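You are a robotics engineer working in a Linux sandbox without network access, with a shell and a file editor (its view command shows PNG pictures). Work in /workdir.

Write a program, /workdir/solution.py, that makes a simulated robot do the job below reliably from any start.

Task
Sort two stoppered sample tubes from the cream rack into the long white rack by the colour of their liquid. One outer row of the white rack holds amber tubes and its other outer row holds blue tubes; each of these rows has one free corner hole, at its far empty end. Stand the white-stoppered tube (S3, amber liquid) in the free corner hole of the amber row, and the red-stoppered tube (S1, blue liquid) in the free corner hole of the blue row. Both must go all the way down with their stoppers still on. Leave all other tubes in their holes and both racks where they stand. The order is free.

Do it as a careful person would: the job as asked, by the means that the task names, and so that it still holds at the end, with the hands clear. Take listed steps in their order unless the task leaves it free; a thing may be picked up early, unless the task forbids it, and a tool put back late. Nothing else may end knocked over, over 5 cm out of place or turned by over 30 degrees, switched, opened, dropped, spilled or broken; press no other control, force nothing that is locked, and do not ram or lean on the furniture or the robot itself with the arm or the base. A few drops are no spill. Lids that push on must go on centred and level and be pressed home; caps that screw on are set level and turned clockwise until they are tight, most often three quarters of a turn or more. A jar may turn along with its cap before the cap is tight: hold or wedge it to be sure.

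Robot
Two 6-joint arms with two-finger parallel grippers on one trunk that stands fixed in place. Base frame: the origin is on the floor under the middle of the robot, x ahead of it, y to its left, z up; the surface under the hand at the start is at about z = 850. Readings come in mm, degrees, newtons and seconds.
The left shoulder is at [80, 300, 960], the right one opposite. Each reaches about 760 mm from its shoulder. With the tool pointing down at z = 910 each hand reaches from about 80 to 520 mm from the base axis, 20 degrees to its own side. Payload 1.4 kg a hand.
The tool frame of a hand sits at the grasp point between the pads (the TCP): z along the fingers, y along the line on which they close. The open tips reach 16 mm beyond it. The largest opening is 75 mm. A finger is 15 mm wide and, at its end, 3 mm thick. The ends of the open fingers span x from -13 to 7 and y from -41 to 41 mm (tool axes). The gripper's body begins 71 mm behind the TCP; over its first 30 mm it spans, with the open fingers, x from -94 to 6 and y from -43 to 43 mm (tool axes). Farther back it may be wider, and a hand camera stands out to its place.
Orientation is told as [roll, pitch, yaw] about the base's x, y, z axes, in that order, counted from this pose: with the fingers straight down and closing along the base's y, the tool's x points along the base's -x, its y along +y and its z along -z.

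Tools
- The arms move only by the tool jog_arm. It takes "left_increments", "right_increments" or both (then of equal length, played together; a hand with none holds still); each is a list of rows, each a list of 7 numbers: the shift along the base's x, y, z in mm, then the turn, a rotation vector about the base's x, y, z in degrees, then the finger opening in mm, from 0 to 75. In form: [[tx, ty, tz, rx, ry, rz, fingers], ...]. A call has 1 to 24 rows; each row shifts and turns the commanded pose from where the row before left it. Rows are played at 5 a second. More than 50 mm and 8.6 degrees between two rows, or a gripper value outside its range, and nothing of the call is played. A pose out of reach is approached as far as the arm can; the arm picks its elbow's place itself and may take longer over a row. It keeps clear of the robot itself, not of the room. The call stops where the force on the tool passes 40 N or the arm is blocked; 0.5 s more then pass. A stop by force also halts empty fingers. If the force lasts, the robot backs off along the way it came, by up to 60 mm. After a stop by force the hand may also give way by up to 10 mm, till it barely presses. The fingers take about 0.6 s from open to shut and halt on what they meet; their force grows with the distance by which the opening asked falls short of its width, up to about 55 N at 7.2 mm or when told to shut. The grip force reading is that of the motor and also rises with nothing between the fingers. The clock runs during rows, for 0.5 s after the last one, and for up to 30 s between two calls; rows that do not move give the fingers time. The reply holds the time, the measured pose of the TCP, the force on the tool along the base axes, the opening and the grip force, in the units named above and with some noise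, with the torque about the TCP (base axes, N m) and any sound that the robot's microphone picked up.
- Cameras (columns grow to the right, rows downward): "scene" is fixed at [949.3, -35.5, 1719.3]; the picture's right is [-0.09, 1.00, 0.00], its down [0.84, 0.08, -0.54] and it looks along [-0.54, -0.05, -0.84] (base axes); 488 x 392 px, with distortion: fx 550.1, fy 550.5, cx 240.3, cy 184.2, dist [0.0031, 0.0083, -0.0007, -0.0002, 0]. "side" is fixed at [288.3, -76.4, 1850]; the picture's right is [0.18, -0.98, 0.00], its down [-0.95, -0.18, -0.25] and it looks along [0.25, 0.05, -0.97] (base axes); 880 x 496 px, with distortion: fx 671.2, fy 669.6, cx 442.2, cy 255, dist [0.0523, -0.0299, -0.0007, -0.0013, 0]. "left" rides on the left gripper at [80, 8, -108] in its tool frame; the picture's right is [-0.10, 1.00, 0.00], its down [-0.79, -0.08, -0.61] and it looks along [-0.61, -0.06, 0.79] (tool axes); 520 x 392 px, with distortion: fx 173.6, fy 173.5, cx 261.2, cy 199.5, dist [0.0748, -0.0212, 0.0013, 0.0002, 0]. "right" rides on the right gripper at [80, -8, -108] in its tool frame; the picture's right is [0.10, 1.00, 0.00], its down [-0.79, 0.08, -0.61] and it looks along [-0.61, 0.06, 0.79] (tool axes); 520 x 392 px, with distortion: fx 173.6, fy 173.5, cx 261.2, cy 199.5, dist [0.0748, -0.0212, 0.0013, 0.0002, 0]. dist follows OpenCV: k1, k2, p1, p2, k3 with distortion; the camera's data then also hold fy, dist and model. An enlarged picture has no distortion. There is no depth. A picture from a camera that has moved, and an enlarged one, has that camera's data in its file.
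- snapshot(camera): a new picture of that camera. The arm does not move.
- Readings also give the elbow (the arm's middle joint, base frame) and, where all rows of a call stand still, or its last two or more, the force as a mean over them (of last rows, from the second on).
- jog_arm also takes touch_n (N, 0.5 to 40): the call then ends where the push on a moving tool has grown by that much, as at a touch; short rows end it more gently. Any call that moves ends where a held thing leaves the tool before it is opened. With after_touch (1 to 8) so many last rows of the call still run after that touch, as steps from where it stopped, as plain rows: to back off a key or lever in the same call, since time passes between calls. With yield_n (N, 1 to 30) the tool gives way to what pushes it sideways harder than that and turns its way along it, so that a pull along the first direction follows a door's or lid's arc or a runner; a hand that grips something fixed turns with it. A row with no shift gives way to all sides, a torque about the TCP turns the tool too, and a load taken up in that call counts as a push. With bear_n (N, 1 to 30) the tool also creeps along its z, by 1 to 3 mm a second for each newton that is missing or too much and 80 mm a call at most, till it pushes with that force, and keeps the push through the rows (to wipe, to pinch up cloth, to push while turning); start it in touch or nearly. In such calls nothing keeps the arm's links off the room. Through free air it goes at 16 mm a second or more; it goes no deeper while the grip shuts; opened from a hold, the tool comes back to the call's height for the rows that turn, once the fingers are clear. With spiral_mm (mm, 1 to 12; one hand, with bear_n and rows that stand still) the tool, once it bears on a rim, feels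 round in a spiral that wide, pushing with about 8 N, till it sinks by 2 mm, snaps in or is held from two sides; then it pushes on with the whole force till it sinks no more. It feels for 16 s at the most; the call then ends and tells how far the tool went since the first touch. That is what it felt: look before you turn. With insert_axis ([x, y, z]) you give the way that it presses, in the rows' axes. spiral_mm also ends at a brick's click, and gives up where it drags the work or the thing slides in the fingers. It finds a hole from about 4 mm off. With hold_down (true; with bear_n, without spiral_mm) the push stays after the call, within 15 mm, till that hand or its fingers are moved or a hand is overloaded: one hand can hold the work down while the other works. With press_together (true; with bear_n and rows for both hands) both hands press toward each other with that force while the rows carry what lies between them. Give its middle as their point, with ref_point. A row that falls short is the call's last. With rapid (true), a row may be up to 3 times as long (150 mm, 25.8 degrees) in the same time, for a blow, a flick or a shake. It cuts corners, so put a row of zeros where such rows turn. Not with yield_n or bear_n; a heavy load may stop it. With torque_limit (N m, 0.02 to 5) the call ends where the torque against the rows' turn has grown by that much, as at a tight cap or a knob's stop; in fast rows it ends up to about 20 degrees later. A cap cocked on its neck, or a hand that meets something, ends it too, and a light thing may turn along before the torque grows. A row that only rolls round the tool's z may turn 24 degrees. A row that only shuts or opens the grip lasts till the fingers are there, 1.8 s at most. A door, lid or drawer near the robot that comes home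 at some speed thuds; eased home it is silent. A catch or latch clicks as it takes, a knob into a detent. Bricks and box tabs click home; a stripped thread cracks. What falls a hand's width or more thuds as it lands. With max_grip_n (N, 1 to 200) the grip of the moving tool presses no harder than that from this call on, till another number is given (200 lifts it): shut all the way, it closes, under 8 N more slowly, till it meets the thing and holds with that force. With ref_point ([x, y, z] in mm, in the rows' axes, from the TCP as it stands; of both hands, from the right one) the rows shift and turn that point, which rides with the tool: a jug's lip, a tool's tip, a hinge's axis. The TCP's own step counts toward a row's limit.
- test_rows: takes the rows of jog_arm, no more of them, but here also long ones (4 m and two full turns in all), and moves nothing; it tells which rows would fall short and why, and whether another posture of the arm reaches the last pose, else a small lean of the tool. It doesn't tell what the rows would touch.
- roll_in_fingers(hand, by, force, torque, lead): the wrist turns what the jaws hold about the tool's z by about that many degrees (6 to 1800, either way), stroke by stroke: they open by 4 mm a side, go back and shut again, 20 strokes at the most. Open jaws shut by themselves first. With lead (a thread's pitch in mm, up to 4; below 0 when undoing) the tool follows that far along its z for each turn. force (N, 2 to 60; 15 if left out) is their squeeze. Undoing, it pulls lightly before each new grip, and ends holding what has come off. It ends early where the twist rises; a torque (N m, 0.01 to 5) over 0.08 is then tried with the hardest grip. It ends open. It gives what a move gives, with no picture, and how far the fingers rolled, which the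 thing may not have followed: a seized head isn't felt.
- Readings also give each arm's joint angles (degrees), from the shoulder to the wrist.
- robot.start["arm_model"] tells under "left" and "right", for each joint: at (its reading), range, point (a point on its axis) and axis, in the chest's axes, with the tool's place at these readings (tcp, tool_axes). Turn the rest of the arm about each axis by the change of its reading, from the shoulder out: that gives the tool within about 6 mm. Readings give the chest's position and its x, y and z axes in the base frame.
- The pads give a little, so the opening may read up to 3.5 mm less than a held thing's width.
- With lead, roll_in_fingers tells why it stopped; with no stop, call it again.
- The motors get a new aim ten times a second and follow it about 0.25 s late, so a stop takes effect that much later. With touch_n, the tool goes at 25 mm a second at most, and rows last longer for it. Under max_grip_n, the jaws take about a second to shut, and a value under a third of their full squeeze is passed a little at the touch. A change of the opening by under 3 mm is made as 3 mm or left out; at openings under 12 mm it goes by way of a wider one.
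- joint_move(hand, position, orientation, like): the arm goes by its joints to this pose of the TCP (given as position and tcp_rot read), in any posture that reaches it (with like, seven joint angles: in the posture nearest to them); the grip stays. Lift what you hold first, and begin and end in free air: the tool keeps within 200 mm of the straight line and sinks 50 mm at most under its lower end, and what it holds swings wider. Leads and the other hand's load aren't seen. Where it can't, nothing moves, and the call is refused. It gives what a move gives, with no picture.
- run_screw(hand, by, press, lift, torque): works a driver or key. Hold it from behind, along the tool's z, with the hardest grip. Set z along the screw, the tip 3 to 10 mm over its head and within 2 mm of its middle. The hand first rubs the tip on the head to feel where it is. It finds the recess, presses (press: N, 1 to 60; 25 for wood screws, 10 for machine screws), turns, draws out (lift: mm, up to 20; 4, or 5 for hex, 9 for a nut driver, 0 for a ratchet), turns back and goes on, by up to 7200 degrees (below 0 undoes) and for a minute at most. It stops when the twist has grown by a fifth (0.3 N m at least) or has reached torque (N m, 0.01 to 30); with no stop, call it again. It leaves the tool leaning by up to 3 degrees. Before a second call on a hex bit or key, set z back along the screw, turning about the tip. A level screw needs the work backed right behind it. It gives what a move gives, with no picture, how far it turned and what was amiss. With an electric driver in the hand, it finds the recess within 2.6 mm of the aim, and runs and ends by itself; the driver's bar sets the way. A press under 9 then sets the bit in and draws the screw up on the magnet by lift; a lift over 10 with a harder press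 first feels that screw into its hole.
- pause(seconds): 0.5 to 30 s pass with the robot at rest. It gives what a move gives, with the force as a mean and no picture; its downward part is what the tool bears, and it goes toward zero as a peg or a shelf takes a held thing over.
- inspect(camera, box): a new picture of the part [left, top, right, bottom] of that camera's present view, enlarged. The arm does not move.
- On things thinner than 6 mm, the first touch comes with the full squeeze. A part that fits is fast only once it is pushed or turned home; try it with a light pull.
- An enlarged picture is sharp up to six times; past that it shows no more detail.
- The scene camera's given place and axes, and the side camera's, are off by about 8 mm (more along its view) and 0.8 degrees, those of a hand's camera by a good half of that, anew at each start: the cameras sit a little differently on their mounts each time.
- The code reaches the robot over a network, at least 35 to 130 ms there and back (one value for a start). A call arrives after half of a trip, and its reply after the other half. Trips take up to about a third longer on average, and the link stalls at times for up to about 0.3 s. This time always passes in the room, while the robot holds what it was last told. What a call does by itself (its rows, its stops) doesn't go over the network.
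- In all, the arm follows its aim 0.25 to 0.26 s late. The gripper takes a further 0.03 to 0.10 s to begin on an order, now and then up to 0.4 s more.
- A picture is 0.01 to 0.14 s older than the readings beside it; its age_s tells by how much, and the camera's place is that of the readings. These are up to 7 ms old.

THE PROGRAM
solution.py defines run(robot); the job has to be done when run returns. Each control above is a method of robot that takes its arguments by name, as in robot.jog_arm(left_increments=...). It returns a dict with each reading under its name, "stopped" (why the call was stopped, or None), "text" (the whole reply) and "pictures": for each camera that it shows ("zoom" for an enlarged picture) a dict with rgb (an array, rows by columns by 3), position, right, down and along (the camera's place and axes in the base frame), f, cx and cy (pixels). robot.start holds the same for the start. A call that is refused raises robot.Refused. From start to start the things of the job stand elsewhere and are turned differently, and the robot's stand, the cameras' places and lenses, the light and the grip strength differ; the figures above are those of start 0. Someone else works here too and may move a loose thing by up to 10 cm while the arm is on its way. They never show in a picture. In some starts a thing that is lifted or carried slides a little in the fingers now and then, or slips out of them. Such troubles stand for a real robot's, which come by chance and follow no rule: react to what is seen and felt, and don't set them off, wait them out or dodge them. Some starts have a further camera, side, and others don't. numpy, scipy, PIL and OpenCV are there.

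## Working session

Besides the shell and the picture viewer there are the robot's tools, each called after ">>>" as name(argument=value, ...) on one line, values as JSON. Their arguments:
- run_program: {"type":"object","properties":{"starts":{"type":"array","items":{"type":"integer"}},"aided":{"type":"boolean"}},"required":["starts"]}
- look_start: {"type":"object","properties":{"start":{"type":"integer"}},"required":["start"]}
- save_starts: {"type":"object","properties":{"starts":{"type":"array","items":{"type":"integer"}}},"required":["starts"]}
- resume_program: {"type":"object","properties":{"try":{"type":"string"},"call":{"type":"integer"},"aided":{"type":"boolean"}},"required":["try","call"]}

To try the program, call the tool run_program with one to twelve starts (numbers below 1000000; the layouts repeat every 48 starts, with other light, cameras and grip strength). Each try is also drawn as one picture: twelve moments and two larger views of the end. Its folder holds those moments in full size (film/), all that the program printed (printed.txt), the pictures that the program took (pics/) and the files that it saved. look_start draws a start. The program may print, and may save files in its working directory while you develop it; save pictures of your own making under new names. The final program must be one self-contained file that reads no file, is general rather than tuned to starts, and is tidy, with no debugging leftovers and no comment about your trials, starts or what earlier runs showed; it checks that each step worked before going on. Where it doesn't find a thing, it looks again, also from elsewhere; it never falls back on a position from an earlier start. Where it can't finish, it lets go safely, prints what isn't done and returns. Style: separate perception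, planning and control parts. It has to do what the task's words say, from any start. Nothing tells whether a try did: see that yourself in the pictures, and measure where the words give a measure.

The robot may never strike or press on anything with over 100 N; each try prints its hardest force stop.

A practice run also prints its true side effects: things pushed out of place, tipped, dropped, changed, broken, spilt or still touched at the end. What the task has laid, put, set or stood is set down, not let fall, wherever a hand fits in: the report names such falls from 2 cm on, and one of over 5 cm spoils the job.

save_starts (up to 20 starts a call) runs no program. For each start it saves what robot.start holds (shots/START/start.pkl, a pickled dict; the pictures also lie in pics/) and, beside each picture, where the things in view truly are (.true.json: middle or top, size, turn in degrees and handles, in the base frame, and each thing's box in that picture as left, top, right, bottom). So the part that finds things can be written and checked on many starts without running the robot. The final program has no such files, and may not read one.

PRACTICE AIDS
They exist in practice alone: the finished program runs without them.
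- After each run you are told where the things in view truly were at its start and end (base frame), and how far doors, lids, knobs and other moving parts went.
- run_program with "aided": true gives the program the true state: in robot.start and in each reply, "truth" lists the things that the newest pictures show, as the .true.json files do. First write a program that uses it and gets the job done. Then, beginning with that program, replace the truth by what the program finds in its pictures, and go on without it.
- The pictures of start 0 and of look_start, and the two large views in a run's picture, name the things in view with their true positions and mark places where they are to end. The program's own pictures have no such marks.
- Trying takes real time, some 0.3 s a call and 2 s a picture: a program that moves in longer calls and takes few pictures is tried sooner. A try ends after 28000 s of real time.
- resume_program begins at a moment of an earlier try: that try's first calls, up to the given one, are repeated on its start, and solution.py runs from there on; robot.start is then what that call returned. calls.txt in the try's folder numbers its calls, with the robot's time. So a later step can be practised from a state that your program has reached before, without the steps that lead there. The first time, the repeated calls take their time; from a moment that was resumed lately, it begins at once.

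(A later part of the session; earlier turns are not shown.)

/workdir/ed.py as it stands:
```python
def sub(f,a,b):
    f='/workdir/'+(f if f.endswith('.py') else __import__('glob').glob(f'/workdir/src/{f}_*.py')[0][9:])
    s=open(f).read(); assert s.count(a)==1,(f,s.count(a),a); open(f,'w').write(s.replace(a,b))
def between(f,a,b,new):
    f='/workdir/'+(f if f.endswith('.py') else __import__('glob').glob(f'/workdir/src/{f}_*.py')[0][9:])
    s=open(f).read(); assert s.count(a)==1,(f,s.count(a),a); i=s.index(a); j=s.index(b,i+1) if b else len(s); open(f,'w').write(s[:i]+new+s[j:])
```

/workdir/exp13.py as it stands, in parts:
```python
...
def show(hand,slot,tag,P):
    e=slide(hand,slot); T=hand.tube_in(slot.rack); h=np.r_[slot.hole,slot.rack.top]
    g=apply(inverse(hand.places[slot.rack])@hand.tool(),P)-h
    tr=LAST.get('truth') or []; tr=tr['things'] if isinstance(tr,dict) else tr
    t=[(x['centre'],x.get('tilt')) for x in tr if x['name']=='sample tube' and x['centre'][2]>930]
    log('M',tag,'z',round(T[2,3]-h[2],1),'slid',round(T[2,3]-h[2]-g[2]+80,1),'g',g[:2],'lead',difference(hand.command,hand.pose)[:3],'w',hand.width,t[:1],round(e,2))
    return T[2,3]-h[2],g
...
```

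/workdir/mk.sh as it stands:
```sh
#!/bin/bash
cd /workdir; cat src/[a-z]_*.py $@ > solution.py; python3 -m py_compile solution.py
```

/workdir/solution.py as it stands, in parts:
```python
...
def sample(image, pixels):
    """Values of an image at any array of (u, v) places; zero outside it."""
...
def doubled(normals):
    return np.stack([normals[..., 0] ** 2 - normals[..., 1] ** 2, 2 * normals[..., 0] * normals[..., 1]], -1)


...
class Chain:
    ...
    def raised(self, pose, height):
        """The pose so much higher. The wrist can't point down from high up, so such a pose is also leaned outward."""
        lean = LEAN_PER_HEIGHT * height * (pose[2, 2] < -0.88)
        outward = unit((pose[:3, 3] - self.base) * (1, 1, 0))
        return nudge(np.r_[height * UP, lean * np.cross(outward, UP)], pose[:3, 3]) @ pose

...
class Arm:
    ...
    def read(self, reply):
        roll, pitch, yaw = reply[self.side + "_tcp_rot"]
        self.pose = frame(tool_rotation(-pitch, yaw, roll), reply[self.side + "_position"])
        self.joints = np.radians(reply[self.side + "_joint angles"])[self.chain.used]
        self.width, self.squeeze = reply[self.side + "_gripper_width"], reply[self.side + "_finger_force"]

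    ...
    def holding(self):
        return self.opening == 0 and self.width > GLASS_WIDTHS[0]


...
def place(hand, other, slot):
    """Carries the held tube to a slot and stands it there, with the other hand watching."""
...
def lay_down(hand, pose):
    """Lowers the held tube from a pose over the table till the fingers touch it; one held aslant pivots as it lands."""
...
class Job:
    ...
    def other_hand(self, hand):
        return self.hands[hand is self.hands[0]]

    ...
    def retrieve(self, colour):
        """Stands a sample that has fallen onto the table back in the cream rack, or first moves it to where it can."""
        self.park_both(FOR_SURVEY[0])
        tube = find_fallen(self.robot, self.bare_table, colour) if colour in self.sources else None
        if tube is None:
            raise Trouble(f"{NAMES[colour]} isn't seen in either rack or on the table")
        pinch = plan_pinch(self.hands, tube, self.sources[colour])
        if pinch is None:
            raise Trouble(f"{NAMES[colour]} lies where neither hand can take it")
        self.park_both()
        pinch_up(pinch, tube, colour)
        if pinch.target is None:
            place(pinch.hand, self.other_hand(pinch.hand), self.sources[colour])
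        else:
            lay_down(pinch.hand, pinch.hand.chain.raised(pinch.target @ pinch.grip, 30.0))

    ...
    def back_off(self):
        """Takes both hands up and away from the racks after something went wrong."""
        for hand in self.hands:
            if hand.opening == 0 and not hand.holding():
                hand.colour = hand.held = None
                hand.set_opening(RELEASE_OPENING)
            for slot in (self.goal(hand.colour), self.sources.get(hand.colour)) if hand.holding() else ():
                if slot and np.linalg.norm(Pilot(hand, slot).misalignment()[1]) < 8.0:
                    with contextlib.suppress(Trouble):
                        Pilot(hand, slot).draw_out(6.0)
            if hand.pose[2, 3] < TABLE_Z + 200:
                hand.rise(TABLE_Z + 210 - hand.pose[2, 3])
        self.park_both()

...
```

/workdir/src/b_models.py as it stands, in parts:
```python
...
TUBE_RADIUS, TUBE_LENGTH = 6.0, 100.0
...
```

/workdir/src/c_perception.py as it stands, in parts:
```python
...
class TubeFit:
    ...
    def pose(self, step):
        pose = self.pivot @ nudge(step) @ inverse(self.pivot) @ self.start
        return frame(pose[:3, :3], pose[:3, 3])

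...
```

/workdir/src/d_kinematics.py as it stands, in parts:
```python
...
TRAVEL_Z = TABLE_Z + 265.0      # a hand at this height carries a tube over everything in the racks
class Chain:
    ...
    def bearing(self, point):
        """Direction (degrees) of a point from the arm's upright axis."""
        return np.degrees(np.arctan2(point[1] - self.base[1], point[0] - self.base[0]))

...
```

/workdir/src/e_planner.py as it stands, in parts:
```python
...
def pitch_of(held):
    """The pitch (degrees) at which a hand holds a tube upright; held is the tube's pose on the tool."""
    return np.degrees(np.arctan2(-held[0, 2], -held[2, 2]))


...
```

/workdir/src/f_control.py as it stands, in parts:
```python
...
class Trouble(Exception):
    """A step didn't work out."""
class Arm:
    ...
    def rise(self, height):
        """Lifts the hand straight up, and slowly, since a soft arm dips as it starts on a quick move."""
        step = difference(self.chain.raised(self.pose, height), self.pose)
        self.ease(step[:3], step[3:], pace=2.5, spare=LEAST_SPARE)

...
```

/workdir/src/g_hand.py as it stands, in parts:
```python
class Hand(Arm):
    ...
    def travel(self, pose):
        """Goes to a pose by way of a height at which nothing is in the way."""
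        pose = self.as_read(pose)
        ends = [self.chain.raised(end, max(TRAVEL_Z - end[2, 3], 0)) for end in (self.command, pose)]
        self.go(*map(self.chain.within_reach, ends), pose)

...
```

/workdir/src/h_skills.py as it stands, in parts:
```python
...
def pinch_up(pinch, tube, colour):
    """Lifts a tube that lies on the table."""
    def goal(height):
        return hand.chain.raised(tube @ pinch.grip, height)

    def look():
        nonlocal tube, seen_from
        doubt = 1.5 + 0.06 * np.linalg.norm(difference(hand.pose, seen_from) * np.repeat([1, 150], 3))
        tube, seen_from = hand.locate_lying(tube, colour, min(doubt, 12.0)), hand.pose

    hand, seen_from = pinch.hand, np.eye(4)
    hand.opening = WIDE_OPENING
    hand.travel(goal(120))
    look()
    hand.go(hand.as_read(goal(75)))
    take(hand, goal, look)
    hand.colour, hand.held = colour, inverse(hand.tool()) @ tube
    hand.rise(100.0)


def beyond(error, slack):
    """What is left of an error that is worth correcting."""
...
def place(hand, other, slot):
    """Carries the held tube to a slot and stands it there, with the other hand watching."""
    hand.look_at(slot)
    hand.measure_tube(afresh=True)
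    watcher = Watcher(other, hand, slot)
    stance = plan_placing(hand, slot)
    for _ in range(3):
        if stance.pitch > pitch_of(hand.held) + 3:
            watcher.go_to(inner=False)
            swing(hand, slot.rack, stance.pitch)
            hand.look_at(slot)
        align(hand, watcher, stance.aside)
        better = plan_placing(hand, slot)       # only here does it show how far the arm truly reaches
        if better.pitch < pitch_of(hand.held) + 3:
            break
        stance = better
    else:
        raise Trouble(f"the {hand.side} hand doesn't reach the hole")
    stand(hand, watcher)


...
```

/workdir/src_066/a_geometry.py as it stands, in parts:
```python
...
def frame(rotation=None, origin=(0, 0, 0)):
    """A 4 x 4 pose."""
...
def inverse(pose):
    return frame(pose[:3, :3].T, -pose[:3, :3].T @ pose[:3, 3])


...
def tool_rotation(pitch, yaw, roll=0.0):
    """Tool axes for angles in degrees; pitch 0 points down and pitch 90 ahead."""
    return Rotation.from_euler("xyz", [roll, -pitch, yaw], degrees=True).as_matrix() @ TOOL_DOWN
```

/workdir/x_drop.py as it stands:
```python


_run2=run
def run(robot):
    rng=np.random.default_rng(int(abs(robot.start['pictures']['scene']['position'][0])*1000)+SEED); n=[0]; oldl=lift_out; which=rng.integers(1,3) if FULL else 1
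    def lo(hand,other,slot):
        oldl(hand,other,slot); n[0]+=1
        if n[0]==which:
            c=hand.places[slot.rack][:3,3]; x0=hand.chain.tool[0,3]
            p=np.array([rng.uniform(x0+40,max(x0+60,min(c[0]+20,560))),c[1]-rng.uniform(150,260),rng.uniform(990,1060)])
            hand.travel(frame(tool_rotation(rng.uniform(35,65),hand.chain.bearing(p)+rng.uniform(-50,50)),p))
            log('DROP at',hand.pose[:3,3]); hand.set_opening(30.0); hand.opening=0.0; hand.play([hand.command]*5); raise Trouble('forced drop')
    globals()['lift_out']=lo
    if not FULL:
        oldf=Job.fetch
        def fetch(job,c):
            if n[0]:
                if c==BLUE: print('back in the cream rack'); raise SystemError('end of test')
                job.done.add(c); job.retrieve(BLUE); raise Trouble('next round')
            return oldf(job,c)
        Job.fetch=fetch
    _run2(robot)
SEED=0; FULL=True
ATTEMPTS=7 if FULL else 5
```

```bash
cd /workdir; for s in 4808; do echo == $s; sed -n '/DROP/,$p' runs/069_start$s/log.txt | grep -E "DROP|pinch|TROUBLE|GRIP|SLOW|lay_down|>> place|held|STOP|TEXT|let_go|placing" | cut -c1-150 | head -30; done;  for s in 4820 4826 4829; do echo == $s; sed -n '/DROP/,$p' runs/069_start$s/log.txt | grep -E "pinch |TROUBLE|GRIP|SLOW|lay_down|>> place|STOP|TEXT|let_go|placing|real" | cut -c1-140 | head -30; done
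```

```text
== 4808
[67] DROP at [462.7 -68.7 1011.]
[68] TEXT heard: thud
[69] TROUBLE forced drop None
[121] GRIP 12.0 5.9
[124] GRIP 11.6 18.6
[127] GRIP 12.0 7.8
[143] held 69.3 [-7. -6.2 83.8] z 997 12.0 8.1
[143] >> place
[150] held 68.0 [-7.7 -6.9 83.7] z 1111 12.0 7.6
[154] placing right 5 p68 a0 now 68 spare 93 rel 13
[157] held 69.0 [-6.7 -5.8 83.9] z 1087 12.0 7.8
[164] placing right 5 p69 a0 now 69 spare 95 rel 13
[264] << let_go None
[275] pinch ('right', array([-10.5, 0. , 25.]), array([0., 0.]), 'flip', np.True_, '[445. -400. 856.] hd 45 el 0.0')
[277] >> pinch_up
[293] GRIP 11.2 19.2
[296] GRIP 11.8 7.7
[298] << pinch_up None
[298] >> lay_down
[299] TEXT right hand out of reach, approached as far as the arm can: row 12 (row 12: joint 6 at its end (1 is at the shoulder); short by 17.0 mm and 
[329] TROUBLE the fingers don't come down to the table None
[342] >> place
[348] held -89.1 [-8.7 -0.2 25.4] z 1109 11.8 6.8
[352] placing right 17 p68 a0 now -89 spare 39 rel 0
[359] TROUBLE the tube doesn't show between the fingers None
[374] >> place
[380] TROUBLE the tube doesn't show between the fingers None
[390] >> place
[396] TROUBLE the tube doesn't show between the fingers None
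[406] >> place
== 4820
[66] TEXT heard: thud
[67] TROUBLE forced drop None
[119] GRIP 11.3 18.5
[122] GRIP 11.3 17.6
[125] GRIP 11.3 16.7
[130] GRIP 11.7 10.4
[133] GRIP 11.3 17.3
[136] GRIP 11.3 17.5
[139] GRIP 11.3 17.0
[142] GRIP 11.7 7.3
[158] >> place
[169] placing right 10 p71 a-8 now 71 spare 100 rel 14
[177] TROUBLE the right camera doesn't see the white rack where it should be [0.48, 0.48, 0.15, 0.42, 0.46]
[186] TROUBLE the right camera doesn't see the white rack where it should be [0.44, 0.46, 0.21, 0.31, 0.32]
[195] TROUBLE the right camera doesn't see the white rack where it should be [0.54, 0.53, 0.24, 0.19, 0.2]
[200] placing right 10 p72 a-8 now 72 spare 93 rel 14
[417] << let_go None
[428] pinch ('right', array([-11.9, 0. , 43.]), array([26., 0.]), 'flip', np.False_, '[445. -400. 856.] hd 0 el 0.0')
[431] TEXT right hand out of reach, approached as far as the arm can: row 12 (row 12: joint 4 at its end (1 is at the shoulder); short by 13
[459] GRIP 11.7 5.6
[477] TROUBLE the hand doesn't come to rest at the tube None
[517] pinch ('right', array([-10.5, 0. , 50.]), array([0., 0.]), 'flip', np.False_, '[445. -400. 856.] hd 0 el 0.0')
[551] GRIP 11.3 7.6
[553] >> lay_down
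[568] << lay_down None
[602] pinch ('right', array([-11. , 0. , 81.4]), array([-5., 0.]), 'flip', np.False_, None)
[625] GRIP 11.7 7.0
[627] >> place
[637] placing right 37 p87 a0 now 87 spare 134 rel 17
[644] TROUBLE the right camera doesn't see the cream rack where it should be [0.36, 0.36, 0.43]
== 4826
[80] TEXT heard: thud, thud
[81] TROUBLE forced drop None
[130] GRIP 11.2 17.0
[133] GRIP 11.6 6.0
[136] GRIP 11.6 5.6
[149] GRIP 11.6 5.4
[152] GRIP 11.6 9.8
[171] GRIP 11.6 6.0
[189] >> place
[198] placing left 4 p70 a0 now 70 spare 78 rel 7
[205] TROUBLE the left camera doesn't see the white rack where it should be [0.11, 0.19, 0.18]
[214] TROUBLE the left camera doesn't see the white rack where it should be [0.0, 0.0, 0.15, 0.23, 0.22]
[223] TROUBLE the left camera doesn't see the white rack where it should be [0.42, 0.46, 0.29, 0.3, 0.36]
[228] placing left 3 p69 a0 now 69 spare 77 rel 5
[373] << let_go None
[384] pinch ('left', array([-10.5, 0. , 25.]), array([0., 0.]), 'flip', np.False_, '[445. 100. 856.] hd 90 el 0.0')
[404] GRIP 11.6 5.8
[407] GRIP 11.2 19.3
[410] GRIP 11.6 6.7
[412] >> lay_down
[426] << lay_down None
[458] pinch ('left', array([-11. , 0. , 81.4]), array([-5., 0.]), 'flip', np.False_, None)
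[480] GRIP 11.6 5.7
[483] GRIP 11.2 19.4
[486] GRIP 11.6 7.1
[487] STOPPED stopped in row 24 (left hand): the held thing left the tool; the commanded pose is now the measured one
[487] TROUBLE the left arm was stopped: stopped in row 24 (left hand): the held thing left the tool; the commanded pose is now the measured 
[525] pinch ('left', array([-11. , 0. , 81.4]), array([-5., 0.]), 'flip', np.False_, None)
[547] GRIP 11.9 6.1
[550] GRIP 11.6 16.7
== 4829
[221] TEXT heard: thud, thud
[222] TROUBLE forced drop None
[259] pinch ('right', array([-11.9, 0. , 43.]), array([26., 0.]), 'flip', np.False_, '[445. -300. 856.] hd 0 el 0.0')
[278] GRIP 12.1 5.1
[289] GRIP 11.3 11.8
[298] GRIP 11.3 20.1
[316] TROUBLE the hand doesn't come to rest at the tube None
[355] pinch ('right', array([-11.9, 0. , 43.]), array([26., 0.]), 'flip', np.False_, '[445. -300. 856.] hd 0 el 0.0')
[374] GRIP 11.3 20.5
[381] GRIP 11.7 8.2
[383] >> lay_down
[396] << lay_down None
[430] pinch ('right', array([-11. , 0. , 81.4]), array([-5., 0.]), 'flip', np.False_, None)
[449] GRIP 11.7 21.0
[456] GRIP 11.3 18.9
[459] GRIP 12.1 8.1
[461] >> place
[471] placing right 6 p72 a0 now 72 spare 27 rel 7
[482] TROUBLE the right camera doesn't see the cream rack where it should be [0.22, 0.2, 0.28, 0.26, 0.29]
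[491] placing right 17 p80 a-8 now 80 spare 60 rel 1
[561] << let_go None
[597] GRIP 11.3 20.1
[600] GRIP 11.3 6.5
[616] >> place
[626] placing right 12 p68 a0 now 68 spare 19 rel 14
[638] TROUBLE the right camera doesn't see the white rack where it should be [0.56, 0.56, 0.41, 0.53, 0.53]
[643] placing right 10 p68 a0 now 68 spare 22 rel 14
[753] << let_go None
[763] real 1695
```

```bash
cd /workdir; for s in 4820 4829; do grep -B12 "come to rest" runs/069_start$s/log.txt | grep lying | cut -c1-120; echo; done; head -3 runs/069_start4808/calls.txt | cut -c1-200
```

```text
[467] lying [485.4 -94.9 853.3] hd -45 el 2.0 score 0.59 doubt 1.6 [0.3 -0.1 0.2]
[469] lying [485.6 -95.3 853.2] hd -45 el 2.1 score 0.59 doubt 1.6 [0.1 -0.1 0.4]
[471] lying [485.5 -95.5 852.8] hd -46 el 2.2 score 0.59 doubt 1.6 [0.4 -0.2 0.]
[473] lying [485.5 -95.3 852.2] hd -46 el 2.3 score 0.58 doubt 1.6 [0.6 0.2 -0.2]
[475] lying [485.6 -95.6 852.] hd -45 el 2.3 score 0.60 doubt 1.6 [0.2 -0.2 0.3]
[477] lying [485.6 -95.6 851.6] hd -45 el 2.3 score 0.58 doubt 1.6 [0.4 0.1 -0.]

[306] lying [565. 9.7 865.7] hd 4 el 1.0 score 0.57 doubt 1.7 [-1. -2.2 1.8]
[308] lying [565.4 7.8 865.7] hd 4 el 0.9 score 0.54 doubt 1.7 [0. -1.9 0.2]
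[310] lying [565.9 7.2 866.2] hd 4 el 1.1 score 0.57 doubt 1.7 [-0.5 -0.5 0.5]
[312] lying [565.5 6.3 866.] hd 3 el 0.9 score 0.58 doubt 1.6 [0.2 -0.9 -0.4]
[314] lying [566. 6.3 866.2] hd 4 el 1.0 score 0.59 doubt 1.6 [-0.2 -0.1 0.5]
[316] lying [565.6 5.2 865.9] hd 3 el 0.9 score 0.57 doubt 1.6 [0.3 -1. -0.5]

1 2.7 s jog_arm
2 6.0 s jog_arm
3 6.1 s inspect
```

```bash
cd /workdir; cat > /tmp/e.py <<'E'
from ed import *
sub('h','''    hand.rise(100.0)
''','''    hand.rise(100.0)
    above = np.r_[hand.pose[:2, 3], TRAVEL_Z]
    hand.travel(frame(tool_rotation(50, hand.chain.bearing(above)), above))     # from here the wrist turns either way
''')
sub('h','''    """Carries the held tube to a slot and stands it there, with the other hand watching."""
''','''    """Carries the held tube to a slot and stands it there, with the other hand watching."""
    if pitch_of(hand.held) < 0 or inverse(hand.held)[2, 3] < 0.6 * TUBE_LENGTH:
        raise Trouble("the tube isn't held upright by its upper end")
''')
E
PYTHONPATH=. python3 /tmp/e.py; sed -i 's/^SEED=0; FULL=True/SEED=0; FULL=False/; s/^ATTEMPTS=.*/ATTEMPTS=7 if FULL else 4/' x_drop.py; sed -i 's/which=rng.integers(1,3) if FULL else 1/which=rng.integers(1,3); which=which if FULL else 1/' x_drop.py; ./mk.sh dbg.py x_drop.py; sed -n '1,/^def from_above/p' src/c_perception.py
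```

```text
# ----------------------------------------------------------------------------- perception

# least scores of a rack: found anywhere on the table, searched for near by, expected, and followed
SURE_FIT, GOOD_FIT, FAIR_FIT, WEAK_FIT = 0.65, 0.6, 0.45, 0.25
LYING_FIT = 0.35        # and of a tube on the table
CELL = 2.0      # of a map of the table


def ramp(value, low, high):
    return np.clip((value - low) / (high - low), 0, 1)


def sample(image, pixels):
    """Values of an image at any array of (u, v) places; zero outside it."""
    flat = np.asarray(pixels, np.float32).reshape(-1, 2)
    padded = np.zeros((-(-max(len(flat), 1) // 1024) * 1024, 2), np.float32)
    padded[:len(flat)] = np.clip(flat, -1e4, 1e4)
    values = cv2.remap(image, padded.reshape(-1, 1024, 2), None, cv2.INTER_LINEAR)
    return values.reshape((-1,) + image.shape[2:])[:len(flat)].reshape(pixels.shape[:-1] + image.shape[2:])


def log_gradients(rgb, blur):
    image = np.log(cv2.GaussianBlur(rgb.astype(np.float32), (0, 0), blur) + 25)
    return [cv2.Sobel(image, cv2.CV_32F, dx, 1 - dx) * (blur / 8) for dx in (1, 0)]


def orientation_field(gx, gy):
    """Edge direction as (cos 2a, sin 2a), of length near one on any clear edge, dark or light."""
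    xx, yy, xy = (gx * gx).sum(-1), (gy * gy).sum(-1), (gx * gy).sum(-1)
    return np.dstack([xx - yy, 2 * xy]) / (xx + yy + 0.018 ** 2)[..., None]


class View:
    """One picture without distortion, with the pose that its camera is said to have."""

    def __init__(self, picture):
        self.rgb = np.ascontiguousarray(picture["rgb"])
        self.size = np.array(self.rgb.shape[1::-1])
        self.f = float(picture["f"])
        self.centre = np.array([picture["cx"], picture["cy"]], float)
        self.pose = frame(np.c_[picture["right"], picture["down"], picture["along"]], picture["position"])
        if "dist" in picture:
            matrix = np.array([[self.f, 0, self.centre[0]], [0, picture["fy"], self.centre[1]], [0, 0, 1]])
            wanted = matrix.copy()
            wanted[1, 1] = self.f
            self.rgb = cv2.undistort(self.rgb, matrix, np.array(picture["dist"], float), None, wanted)
        self.gx, self.gy = log_gradients(self.rgb, 0.9)
        self.field = orientation_field(self.gx, self.gy)
        red, green, blue = np.moveaxis(np.log(cv2.GaussianBlur(self.rgb.astype(np.float32), (0, 0), 0.7) + 12), -1, 0)
        red -= np.clip(np.median(red - green), -0.2, 0.2)       # most things in view are grey: this is the cast
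        blue -= np.clip(np.median(blue - green), -0.05, 0.1)
        self.colours = np.dstack([
            ramp(blue - np.maximum(red, green), 0.15, 0.45),
            ramp(red - green, 0.22, 0.38) * ramp(green - blue, 0.12, 0.3),
            ramp(red - green, 0.5, 0.8) * ramp(green - blue, 0.4, 0.2)])

    def pixels(self, points):
        """Where points, given in the camera's frame, lie in the picture."""
        return self.centre + self.f * points[..., :2] / np.maximum(points[..., 2:], 1e-3)

    def inside(self, pixels, margin=3):
        return ((pixels >= margin) & (pixels <= self.size - 1 - margin)).all(-1)

    def outline(self, pose, edges):
        """Pixels and unit normals of edge samples of a thing with this pose in the camera's frame."""
        points = apply(pose, edges[:, :3])
        pixels = self.pixels(points)
        along = unit(self.pixels(points + 0.1 * edges[:, 3:] @ pose[:3, :3].T) - pixels)
        return pixels, along[:, ::-1] * (-1, 1)

    def nearest_edges(self, pixels, normals, reach):
        """For each pixel, how far along its normal the best edge lies, and that edge's clearness (0 to 1)."""
        steps = np.linspace(-reach - 0.7, reach + 0.7, 2 * int(np.ceil(reach * 1.4)) + 3)
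        places = pixels[:, None] + steps[:, None] * normals[:, None]
        gx, gy = sample(self.gx, places), sample(self.gy, places)
        nx, ny = normals[:, None, :1], normals[:, None, 1:]
        across = np.linalg.norm(gx * nx + gy * ny, axis=-1)
        along = np.linalg.norm(gx * ny - gy * nx, axis=-1)
        middle = across[:, 1:-1]
        peak = (middle >= across[:, :-2]) & (middle > across[:, 2:]) & (middle > 2 * along[:, 1:-1])
        clearness = peak * middle ** 2 / (middle ** 2 + 0.015 ** 2)
        best = (clearness * np.exp(-1.2 * (steps[1:-1] / reach) ** 2)).argmax(1)
        rows = np.arange(len(pixels))
        a, b, c = (across[rows, best + i] for i in range(3))
        fraction = np.clip(0.5 * (a - c) / np.minimum(a - 2 * b + c, -1e-9), -0.5, 0.5)
        return steps[best + 1] + fraction * (steps[1] - steps[0]), clearness[rows, best] * self.inside(pixels)


def doubled(normals):
    return np.stack([normals[..., 0] ** 2 - normals[..., 1] ** 2, 2 * normals[..., 0] * normals[..., 1]], -1)


class RackFit:
    """Fits a rack to one picture. Its poses take rack points into the camera's frame."""

    def __init__(self, view, rack, pose):
        self.view, self.rack = view, rack
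        eye = inverse(pose)[:3, 3]
        pixels = view.pixels(apply(pose, rack.edges[:, :3]))
        margin = -0.15 * view.size[0]
        shown = ~rack.hidden(rack.edges[:, :3], eye) & view.inside(pixels, margin)
        shown &= ~rack.is_rim | (unit(eye - rack.edges[:, :3])[:, 2] > 0.12)    # rims seen edge-on run together
        self.edges, self.is_rim = rack.edges[shown], rack.is_rim[shown]
        facing = rack.marks[:, :3] + 5.5 * unit((eye - rack.marks[:, :3]) * (1, 1, 0))
        self.marks = np.c_[facing, rack.marks[:, 3:]][~rack.hidden(facing, eye, by_tubes=False)]
        self.middle = self.edges[:, :3].mean(0) if len(self.edges) else np.zeros(3)
        self.scale = view.f / max(apply(pose, self.middle)[2], 50)      # pixels per mm

    def colour_score(self, colours, pixels):
        """How well the colours at the marks' pixels (last but one axis) agree with the marks."""
        weights = self.marks[:, 4]
        values = sample(colours, pixels)[..., np.arange(len(weights)), self.marks[:, 3].astype(int)]
        return values @ weights / max((weights > 0).sum(), 1)

    def score(self, pose):
        """Share of the edges that are found where this pose puts them, and the colours' agreement."""
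        pixels, normals = self.view.outline(pose, self.edges)
        inside = self.view.inside(pixels)
        agreement = (sample(self.view.field, pixels) * doubled(normals)).sum(1) * inside
        edges = agreement.sum() / max(inside.sum(), 0.6 * len(inside), 60)
        return edges + 0.25 * self.colour_score(self.view.colours, self.view.pixels(apply(pose, self.marks[:, :3])))

    def refine(self, pose, reaches, spread=(15.0, 0.06), every=1):
        """Pulls the model's edges onto the picture's; spread (mm, rad) is how far the pose may be off."""
        view, edges = self.view, self.edges[::every]
        trust = np.where(self.is_rim[::every], 1.0, 0.5)
        prior = np.diag(np.repeat(1 / np.square(spread), 3))
        moved = np.zeros(6)
        for reach in reaches:
            reach = max(reach * self.scale, 1.5)
            pixels, normals = view.outline(pose, edges)
            gaps, clearness = view.nearest_edges(pixels, normals, reach)
            points, centre = apply(pose, edges[:, :3]), apply(pose, self.middle)
            depth = np.maximum(points[:, 2:], 1.0)
            slope = np.c_[normals, -(normals * points[:, :2] / depth).sum(1)] * view.f / depth
            jacobian = np.c_[slope, np.cross(points - centre, slope)]
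            step = np.zeros(6)
            for width in (reach / 1.5, reach / 3, reach / 4):
                weights = trust * clearness / (1 + ((gaps - jacobian @ step) / width) ** 2) / (3 * reach) ** 2 * 4
                information = jacobian.T @ (jacobian * weights[:, None]) + prior
                step = np.linalg.solve(information, jacobian.T @ (weights * gaps) - prior @ moved)
            pose, moved = nudge(step, centre) @ pose, moved + step
        return pose

    def guesses(self, pose, swing, count):
        """The likeliest poses if the camera is turned by up to swing and stands a little elsewhere."""
        view, edges = self.view, self.edges[::max(1, len(self.edges) // 260)]
        field = cv2.GaussianBlur(view.field, (0, 0), max(1.1 * self.scale, 0.8))
        colours = cv2.GaussianBlur(view.colours, (0, 0), max(2.0 * self.scale, 0.8))
        centre = apply(pose, self.middle)
        sight = unit(centre)
        side = unit(np.cross(sight, (0, 1, 0)))
        axes = np.array([side, np.cross(sight, side), sight])
        half = int(np.ceil(swing * np.linalg.norm(centre) / 2.2))
        grid = np.stack(np.meshgrid(*[np.linspace(-swing, swing, 2 * half + 1)] * 2), -1)
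        pans = Rotation.from_rotvec(grid.reshape(-1, 2) @ axes[:2]).as_matrix().astype(np.float32)
        variants = [np.zeros(4)]
        if swing > 0.04:
            variants += [np.array(v) for v in itertools.product((-.04, .04), (-.04, .04), (-.04, 0, .04), (-.03, .03))]
        found = []
        for variant in variants:
            start = nudge(np.r_[variant[3] * centre, variant[:3] @ axes], centre) @ pose
            wanted = doubled(view.outline(start, edges)[1]).astype(np.float32)
            points = apply(start, np.r_[edges[:, :3], self.marks[:, :3]]).astype(np.float32)
            pixels = view.pixels(points @ pans.transpose(0, 2, 1))
            scores = sample(field, pixels[:, :len(edges)]).reshape(len(pans), -1) @ wanted.ravel() / len(edges)
            scores = (scores + 0.15 * self.colour_score(colours, pixels[:, len(edges):])).reshape(grid.shape[:2])
            peaks = np.flatnonzero(scores == ndimage.maximum_filter(scores, 3))
            found += [(scores.flat[i], frame(pans[i].astype(float)) @ start)
                      for i in peaks[np.argsort(-scores.flat[peaks])[:3]]]
        return [pose for _, pose in sorted(found, key=lambda entry: -entry[0])[:count]]


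def fit_rack(view, rack, pose, swing):
    """The rack's pose in the camera's frame, near the given one, and the score of that fit."""
    fit = RackFit(view, rack, pose)
    if len(fit.edges) < 60:
        return pose, 0.0
    starts = fit.guesses(pose, swing, 10 if swing > 0.04 else 3)
    every = max(1, len(fit.edges) // 500)
    best = max((fit.refine(start, (3, 3, 2, 2, 1.2), every=every) for start in starts), key=fit.score)
    fit = RackFit(view, rack, best)
    while True:
        shifts = [(0, side * rack.pitch[1], 0) for side in (-1, 1)] + [(side * rack.pitch[0], 0, 0) for side in (-1, 1)]
        rival = max((fit.refine(best @ frame(None, shift), (2, 1.2), every=every) for shift in shifts), key=fit.score)
        if fit.score(rival) < fit.score(best) + 0.005:
            break
        best = rival
    fit = RackFit(view, rack, best)
    best = fit.refine(best, (2, 1.5, 1.0, 0.8, 0.6))
    return best, fit.score(best)


def follow_rack(view, rack, pose):
    """As fit_rack, for a pose that is known to a millimetre or two."""
    fit = RackFit(view, rack, pose)
    if len(fit.edges) < 60:
        return pose, 0.0
    pose = fit.refine(pose, (3, 2, 2, 1.2, 1.0, 0.8, 0.6), spread=(0.4, 0.002))
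    return pose, fit.score(pose)


def standing(pose):
    """The nearest pose of a thing that stands level on the table."""
    yaw = np.arctan2(pose[1, 0] - pose[0, 1], pose[0, 0] + pose[1, 1])
    return frame(turn(yaw * UP), (*pose[:2, 3], TABLE_Z))


def same_way_round(place, other):
    """A rack's place, with its two ends taken for each other if that agrees better with another place."""
    return place if place[:3, 0] @ other[:3, 0] > 0 else place @ frame(turn(np.pi * UP))


def from_above(view, height):
```

>>> run_program(starts=[4808])

```text
start 4808: the program ran to its end; ended at 522 s after 343 calls; force stops 0; side effects: none; picture: runs/070_start4808/film.png
truly, at the start (base frame, mm): sample tube middle [437.0, 156.0, 905.0], turned -90.0 degrees; white rack back row hole 15 top [647.0, -204.0, 887.0], turned -90.0 degrees; sample tube middle [437.0, 208.0, 905.0], turned -90.0 degrees; white rack front row hole 1 top [581.0, 8.0, 887.0], turned -90.0 degrees; tube stopper middle [437.0, 208.0, 957.0], turned -90.0 degrees; glass test tube middle [462.0, 181.0, 905.0], turned -90.0 degrees; tube stopper middle [437.0, 156.0, 957.0], turned -90.0 degrees; cream tube rack middle [450.0, 142.0, 881.0], turned -90.0 degrees; glass test tube middle [462.0, 130.0, 905.0], turned -90.0 degrees; glass test tube middle [583.0, -204.0, 937.0], turned -90.0 degrees; glass test tube middle [583.0, -189.0, 937.0], turned -90.0 degrees; blank tube middle [437.0, 78.0, 905.0], turned -90.0 degrees; glass test tube middle [583.0, -174.0, 937.0], turned -90.0 degrees; glass test tube middle [583.0, -159.0, 937.0], turned -90.0 degrees; glass test tube middle [582.0, -143.0, 937.0], turned -90.0 degrees; glass test tube middle [582.0, -128.0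, 937.0], turned -90.0 degrees
truly, at the end (base frame, mm): sample tube middle [437.0, 157.0, 905.0], turned -91.0 degrees; white rack back row hole 15 top [647.0, -204.0, 887.0], turned -90.0 degrees; sample tube middle [438.0, 209.0, 905.0], turned -38.0 degrees; white rack front row hole 1 top [581.0, 8.0, 887.0], turned -90.0 degrees; tube stopper middle [437.0, 211.0, 957.0], turned -38.0 degrees; tube stopper middle [436.0, 158.0, 957.0], turned -91.0 degrees; glass test tube middle [463.0, 183.0, 905.0], turned -91.0 degrees; glass test tube middle [463.0, 131.0, 905.0], turned -91.0 degrees; cream tube rack middle [451.0, 143.0, 881.0], turned -91.0 degrees; blank tube middle [438.0, 78.0, 905.0], turned -91.0 degrees; glass test tube middle [583.0, -204.0, 937.0], turned -90.0 degrees; glass test tube middle [583.0, -189.0, 937.0], turned -90.0 degrees; glass test tube middle [583.0, -174.0, 937.0], turned -90.0 degrees; glass test tube middle [583.0, -159.0, 937.0], turned -90.0 degrees; glass test tube middle [647.0, 9.0, 937.0], turned -90.0 degrees; controller power switch middle [637.0, -544.0, 913.0], turned to -9.0 degrees (shut -9.0, open 9.0)
truly, parts that move: vortex mixer speed dial turns from 0 (shut) to 140 (open) degrees: 0 at the start, 0 to 0 on the way, 0 at the end; controller reset button slides from 0 (shut) to 2 (open) mm: -0 at the start, -0 to -0 on the way, -0 at the end; controller test button slides from 0 (shut) to 2 (open) mm: -0 at the start, -0 to -0 on the way, -0 at the end; controller power switch turns from -9 (shut) to 9 (open) degrees: -9 at the start, -9 to -9 on the way, -9 at the end; vortex mixer mode dial turns from 0 (shut) to 100 (open) degrees: 50 at the start, 50 to 50 on the way, 50 at the end; vortex mixer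 cup slides from 0 (shut) to 3 (open) mm: -0 at the start, -0 to -0 on the way, -0 at the end; controller mode selector turns from 0 (shut) to 60 (open) degrees: 0 at the start, 0 to 0 on the way, 0 at the end; colorimeter filter dial turns from 0 (shut) to 110 (open) degrees: 0 at the start, 0 to 0 on the way, 0 at the end
forced drop
next round
back in the cream rack
nd of test')
                                                 ^^^^^^^^^^^^^^^^^^^^^^^^^^^^^^^^
SystemError: end of test
```

```bash
cd /workdir; cat > /tmp/e.py <<'E'
from ed import *
sub('i','''            if hand.opening == 0 and not hand.holding():
''','''            if hand.opening == 0 and (hand.held is None or not hand.holding()):
''')
sub('i','''        if pinch.target is None:
            place(pinch.hand, self.other_hand(pinch.hand), self.sources[colour])
        else:
            lay_down(pinch.hand, pinch.hand.chain.raised(pinch.target @ pinch.grip, 30.0))''','''        hand = pinch.hand
        if pinch.target is None:
            place(hand, self.other_hand(hand), self.sources[colour])
        else:
            lay_down(hand, hand.chain.raised(pinch.target @ pinch.grip, 30.0))''')
E
PYTHONPATH=. python3 /tmp/e.py; ./mk.sh; python3 - <<'E'
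import ast,re,collections
src=open('/workdir/solution.py').read(); t=ast.parse(src)
use=collections.Counter()
for n in ast.walk(t):
    if isinstance(n,ast.Name) and isinstance(n.ctx,ast.Load): use[n.id]+=1
    if isinstance(n,ast.Attribute) and isinstance(n.ctx,ast.Load): use[n.attr]+=1
for n in ast.walk(t):
    names=[]
    if isinstance(n,(ast.FunctionDef,ast.ClassDef)): names=[n.name]
    if isinstance(n,ast.Name) and isinstance(n.ctx,ast.Store): names=[n.id]
    if isinstance(n,ast.Attribute) and isinstance(n.ctx,ast.Store): names=[n.attr]
    if isinstance(n,ast.alias): names=[n.asname or n.name]
    for x in names:
        if not use[x] and x not in('_','__init__'): print('unused',x,getattr(n,'lineno',0))
for f in ast.walk(t):
    if isinstance(f,ast.FunctionDef):
        loads={n.id for n in ast.walk(f) if isinstance(n,ast.Name) and isinstance(n.ctx,ast.Load)}
        st={n.id for n in ast.walk(f) if isinstance(n,ast.Name) and isinstance(n.ctx,ast.Store)}|{a.arg for a in f.args.args}
        u=st-loads-{'_','self'}
        if u: print('local',f.name,u)
for i,l in enumerate(src.splitlines(),1):
    if len(l)>120: print(i,len(l),l)
print(len(src.splitlines()))
E
grep -nE "open\(|import |print\(|trial|start [0-9]|debug|TODO" solution.py
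```

```text
251 121     points += [(x, camera_y + y, z, 5) for x, y, z in itertools.product((72, 86, 100), (-11, 0, 11), (-107, -120, -133))]
634 121         shapes.append(max((sample(view.field, pixels) * doubled(normals)).sum(1).mean() for pixels, normals in outlines))
1326 121         """The held tube's pose in a rack's frame by these sights, if it may be this far off; None if it doesn't show."""
1423 123         """A picture of points in the rack's frame and of the holes round the slot, and the camera's pose in that frame."""
1949
6:import contextlib
7:import itertools
8:from collections import namedtuple
10:import cv2
11:import numpy as np
12:from scipy import fft, ndimage, optimize
13:from scipy.spatial.transform import Rotation
1929:            print(trouble)
1945:            print(name, "is in its hole" if colour in self.done else "is NOT in its hole")
```

```bash
cd /workdir; cat > /tmp/e.py <<'E'
from ed import *
sub('b','''    points += [(x, camera_y + y, z, 5) for x, y, z in itertools.product((72, 86, 100), (-11, 0, 11), (-107, -120, -133))]''','''    points += [(x, camera_y + y, z, 5) for x in (72, 86, 100) for y in (-11, 0, 11) for z in (-107, -120, -133)]''')
sub('c','''        shapes.append(max((sample(view.field, pixels) * doubled(normals)).sum(1).mean() for pixels, normals in outlines))''','''        shapes.append(max((sample(view.field, pixels) * doubled(normals)).sum(1).mean()
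                          for pixels, normals in outlines))''')
sub('g','''by these sights, if it may be this far off; None if it doesn't show."""''','''by these sights, if it may be this far off; None if it's not seen."""''')
sub('g','''"""A picture of points in the rack's frame and of the holes round the slot, and the camera's pose in that frame."""''','''"""A picture of points in the rack's frame and of the holes round the slot, and the camera's pose there."""''')
E
PYTHONPATH=. python3 /tmp/e.py; ./mk.sh; awk 'length>120' solution.py; cp -r src src_071; cp solution.py solution_071.py; tail -5 solution.py; python3 -c "import solution"
```

```text
            print(name, "is in its hole" if colour in self.done else "is NOT in its hole")


def run(robot):
    Job(robot).run()
```

>>> run_program(starts=[40,41,42,43,44,45,47,20213,31337,52022,70751,90118])

```text
start 40: the program ran to its end; ended at 426 s after 441 calls; force stops 0; side effects: spilled 44 ml or g; something was spilt; picture: runs/071_start40/film.png
truly, at the start (base frame, mm): sample tube middle [487.0, 161.0, 905.0], turned -90.0 degrees; white rack back row hole 15 top [697.0, -199.0, 887.0], turned -90.0 degrees; sample tube middle [487.0, 213.0, 905.0], turned -90.0 degrees; white rack front row hole 1 top [631.0, 13.0, 887.0], turned -90.0 degrees; tube stopper middle [487.0, 213.0, 957.0], turned -90.0 degrees; glass test tube middle [512.0, 186.0, 905.0], turned -90.0 degrees; tube stopper middle [487.0, 161.0, 957.0], turned -90.0 degrees; cream tube rack middle [500.0, 147.0, 881.0], turned -90.0 degrees; glass test tube middle [512.0, 135.0, 905.0], turned -90.0 degrees; blank tube middle [487.0, 83.0, 905.0], turned -90.0 degrees; glass test tube middle [633.0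, -199.0, 937.0], turned -90.0 degrees; glass test tube middle [633.0, -184.0, 937.0], turned -90.0 degrees; glass test tube middle [633.0, -169.0, 937.0], turned -90.0 degrees; glass test tube middle [633.0, -154.0, 937.0], turned -90.0 degrees; glass test tube middle [632.0, -138.0, 937.0], turned -90.0 degrees; glass test tube middle [632.0, -123.0, 937.0], turned -90.0 degrees
truly, at the end (base frame, mm): sample tube middle [698.0, -199.0, 937.0], turned -126.0 degrees; white rack back row hole 15 top [698.0, -199.0, 887.0], turned -90.0 degrees; sample tube middle [632.0, 13.0, 937.0], turned -82.0 degrees; white rack front row hole 1 top [632.0, 13.0, 887.0], turned -90.0 degrees; glass test tube middle [634.0, -198.0, 937.0], turned -145.0 degrees; tube stopper middle [698.0, -200.0, 989.0], turned -126.0 degrees; glass test tube middle [632.0, -182.0, 939.0], turned 32.0 degrees; glass test tube middle [633.0, -170.0, 947.0], turned -108.0 degrees; glass test tube middle [632.0, -157.0, 937.0], turned -72.0 degrees; glass test tube middle [632.0, -137.0, 938.0], turned -72.0 degrees; glass test tube middle [632.0, -124.0, 946.0], turned -72.0 degrees; controller power switch middle [687.0, -544.0, 913.0], turned to -9.0 degrees (shut -9.0, open 9.0); glass test tube middle [633.0, -106.0, 937.0], turned -72.0 degrees; controller test button middle [685.0, -609.0, 909.0], slid to -0.0 (shut 0.0, open 2.0); glass test tube middle [697.0, -93.0, 937.0], turned -92.0 degrees; white test tube rack middle [665.0, -84.0, 908.0], turned -90.0 degrees
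truly, parts that move: controller power switch turns from -9 (shut) to 9 (open) degrees: -9 at the start, -9 to -9 on the way, -9 at the end; vortex mixer speed dial turns from 0 (shut) to 140 (open) degrees: 0 at the start, 0 to 0 on the way, 0 at the end; vortex mixer mode dial turns from 0 (shut) to 100 (open) degrees: 50 at the start, 50 to 50 on the way, 50 at the end; controller reset button slides from 0 (shut) to 2 (open) mm: -0 at the start, -0 to -0 on the way, -0 at the end; controller test button slides from 0 (shut) to 2 (open) mm: -0 at the start, -0 to -0 on the way, -0 at the end; vortex mixer cup slides from 0 (shut) to 3 (open) mm: -0 at the start, -0 to -0 on the way, -0 at the end
S1 (blue, red stopper) is in its hole
S3 (amber, white stopper) is in its hole

start 41: the program ran to its end; ended at 372 s after 364 calls; force stops 0; side effects: none; picture: runs/071_start41/film.png
truly, at the start (base frame, mm): sample tube middle [448.0, 254.0, 905.0], turned -90.0 degrees; white rack back row hole 15 top [658.0, -106.0, 887.0], turned -90.0 degrees; sample tube middle [448.0, 306.0, 905.0], turned -90.0 degrees; white rack front row hole 1 top [592.0, 106.0, 887.0], turned -90.0 degrees; tube stopper middle [448.0, 306.0, 957.0], turned -90.0 degrees; tube stopper middle [448.0, 254.0, 957.0], turned -90.0 degrees; cream tube rack middle [461.0, 240.0, 881.0], turned -90.0 degrees; glass test tube middle [473.0, 279.0, 905.0], turned -90.0 degrees; glass test tube middle [473.0, 228.0, 905.0], turned -90.0 degrees; blank tube middle [448.0, 176.0, 905.0], turned -90.0 degrees; glass test tube middle [594.0, -106.0, 937.0], turned -90.0 degrees; glass test tube middle [594.0, -91.0, 937.0], turned -90.0 degrees; glass test tube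 middle [594.0, -76.0, 937.0], turned -90.0 degrees; glass test tube middle [594.0, -61.0, 937.0], turned -90.0 degrees; glass test tube middle [593.0, -45.0, 937.0], turned -90.0 degrees; glass test tube middle [593.0, -30.0, 937.0], turned -90.0 degrees
truly, at the end (base frame, mm): sample tube middle [658.0, -106.0, 937.0], turned -129.0 degrees; white rack back row hole 15 top [658.0, -106.0, 887.0], turned -90.0 degrees; sample tube middle [592.0, 107.0, 937.0], turned -104.0 degrees; white rack front row hole 1 top [592.0, 106.0, 887.0], turned -90.0 degrees; controller power switch middle [687.0, -544.0, 913.0], turned to -9.0 degrees (shut -9.0, open 9.0); glass test tube middle [594.0, -106.0, 937.0], turned -90.0 degrees; tube stopper middle [660.0, -106.0, 989.0], turned -129.0 degrees; glass test tube middle [594.0, -91.0, 937.0], turned -90.0 degrees; glass test tube middle [471.0, 280.0, 905.0], turned -90.0 degrees; glass test tube middle [594.0, -76.0, 937.0], turned -90.0 degrees; controller test button middle [685.0, -609.0, 909.0], slid to -0.0 (shut 0.0, open 2.0); glass test tube middle [594.0, -61.0, 937.0], turned -90.0 degrees; glass test tube middle [593.0, -45.0, 937.0], turned -90.0 degrees; glass test tube middle [472.0, 229.0, 905.0], turned -90.0 degrees; cream tube rack middle [460.0, 241.0, 881.0], turned -90.0 degrees; glass test tube middle [593.0, -30.0, 937.0], turned -90.0 degrees
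truly, parts that move: controller power switch turns from -9 (shut) to 9 (open) degrees: -9 at the start, -9 to -9 on the way, -9 at the end; vortex mixer speed dial turns from 0 (shut) to 140 (open) degrees: 0 at the start, 0 to 0 on the way, 0 at the end; vortex mixer mode dial turns from 0 (shut) to 100 (open) degrees: 50 at the start, 50 to 50 on the way, 50 at the end; controller reset button slides from 0 (shut) to 2 (open) mm: -0 at the start, -0 to -0 on the way, -0 at the end; controller test button slides from 0 (shut) to 2 (open) mm: -0 at the start, -0 to -0 on the way, -0 at the end; controller mode selector turns from 0 (shut) to 60 (open) degrees: 0 at the start, 0 to 0 on the way, 0 at the end; vortex mixer cup slides from 0 (shut) to 3 (open) mm: -0 at the start, -0 to -0 on the way, -0 at the end
S1 (blue, red stopper) is in its hole
S3 (amber, white stopper) is in its hole

start 42: the program ran to its end; ended at 497 s after 532 calls; force stops 0; side effects: spilled 22 ml or g; something was spilt; picture: runs/071_start42/film.png
truly, at the start (base frame, mm): sample tube middle [437.0, 397.0, 905.0], turned -90.0 degrees; white rack back row hole 15 top [647.0, 36.0, 887.0], turned -90.0 degrees; sample tube middle [437.0, 449.0, 905.0], turned -90.0 degrees; white rack front row hole 1 top [581.0, 248.0, 887.0], turned -90.0 degrees; tube stopper middle [437.0, 449.0, 957.0], turned -90.0 degrees; glass test tube middle [462.0, 422.0, 905.0], turned -90.0 degrees; controller power switch middle [637.0, -544.0, 913.0], turned to -9.0 degrees (shut -9.0, open 9.0); tube stopper middle [437.0, 397.0, 957.0], turned -90.0 degrees; cream tube rack middle [450.0, 383.0, 881.0], turned -90.0 degrees; glass test tube middle [462.0, 371.0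, 905.0], turned -90.0 degrees; glass test tube middle [583.0, 36.0, 937.0], turned -90.0 degrees; controller test button middle [635.0, -609.0, 909.0], slid to -0.0 (shut 0.0, open 2.0); vortex mixer speed dial middle [578.0, 648.0, 883.0], turned to 0.0 degrees (shut 0.0, open 140.0); blank tube middle [437.0, 319.0, 905.0], turned -90.0 degrees; vortex mixer mode dial middle [578.0, 703.0, 883.0], turned to 50.0 degrees (shut 0.0, open 100.0); glass test tube middle [583.0, 51.0, 937.0], turned -90.0 degrees
truly, at the end (base frame, mm): sample tube middle [648.0, 35.0, 937.0], turned -131.0 degrees; white rack back row hole 15 top [647.0, 35.0, 887.0], turned -90.0 degrees; sample tube middle [582.0, 247.0, 937.0], turned -116.0 degrees; white rack front row hole 1 top [581.0, 248.0, 887.0], turned -90.0 degrees; glass test tube middle [462.0, 423.0, 905.0], turned -90.0 degrees; glass test tube middle [462.0, 371.0, 905.0], turned -90.0 degrees; cream tube rack middle [450.0, 383.0, 881.0], turned -90.0 degrees; vortex mixer speed dial middle [578.0, 648.0, 883.0], turned to 0.0 degrees (shut 0.0, open 140.0); controller power switch middle [637.0, -544.0, 913.0], turned to -9.0 degrees (shut -9.0, open 9.0); vortex mixer mode dial middle [578.0, 703.0, 883.0], turned to 50.0 degrees (shut 0.0, open 100.0); blank tube middle [437.0, 319.0, 905.0], turned -90.0 degrees; vortex mixer cup middle [677.0, 675.0, 951.0], slid to -0.0 (shut 0.0, open 3.0); controller test button middle [635.0, -609.0, 909.0], slid to -0.0 (shut 0.0, open 2.0); vortex mixer middle [665.0, 675.0, 893.0], turned -90.0 degrees; controller reset button middle [633.0, -654.0, 909.0], slid to -0.0 (shut 0.0, open 2.0); tube stopper middle [583.0, 247.0, 989.0], turned -116.0 degrees
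truly, parts that move: controller power switch turns from -9 (shut) to 9 (open) degrees: -9 at the start, -9 to -9 on the way, -9 at the end; controller test button slides from 0 (shut) to 2 (open) mm: -0 at the start, -0 to -0 on the way, -0 at the end; vortex mixer speed dial turns from 0 (shut) to 140 (open) degrees: 0 at the start, 0 to 0 on the way, 0 at the end; vortex mixer mode dial turns from 0 (shut) to 100 (open) degrees: 50 at the start, 50 to 50 on the way, 50 at the end; colorimeter power switch turns from -9 (shut) to 9 (open) degrees: -9 at the start, -9 to -9 on the way, -9 at the end; controller reset button slides from 0 (shut) to 2 (open) mm: -0 at the start, -0 to -0 on the way, -0 at the end; colorimeter filter dial turns from 0 (shut) to 110 (open) degrees: 0 at the start, 0 to 0 on the way, 0 at the end; vortex mixer cup slides from 0 (shut) to 3 (open) mm: -0 at the start, -0 to -0 on the way, -0 at the end
S1 (blue, red stopper) is in its hole
S3 (amber, white stopper) is in its hole

start 43: the program ran to its end; ended at 860 s after 835 calls; force stops 0; side effects: spilled 35 ml or g; something was spilt; picture: runs/071_start43/film.png
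truly, at the start (base frame, mm): sample tube middle [581.0, 104.0, 905.0], turned -90.0 degrees; white rack back row hole 15 top [791.0, -256.0, 887.0], turned -90.0 degrees; sample tube middle [581.0, 156.0, 905.0], turned -90.0 degrees; white rack front row hole 1 top [725.0, -44.0, 887.0], turned -90.0 degrees; tube stopper middle [581.0, 156.0, 957.0], turned -90.0 degrees; vortex mixer speed dial middle [578.0, 498.0, 883.0], turned to 0.0 degrees (shut 0.0, open 140.0); glass test tube middle [606.0, 129.0, 905.0], turned -90.0 degrees; tube stopper middle [581.0, 104.0, 957.0], turned -90.0 degrees; cream tube rack middle [594.0, 90.0, 881.0], turned -90.0 degrees; glass test tube middle [606.0, 78.0, 905.0], turned -90.0 degrees; vortex mixer mode dial middle [578.0, 553.0, 883.0], turned to 50.0 degrees (shut 0.0, open 100.0); blank tube middle [581.0, 26.0, 905.0], turned -90.0 degrees; glass test tube middle [727.0, -256.0, 937.0], turned -90.0 degrees; glass test tube middle [727.0, -241.0, 937.0], turned -90.0 degrees; glass test tube middle [727.0, -226.0, 937.0], turned -90.0 degrees; glass test tube middle [727.0, -211.0, 937.0], turned -90.0 degrees
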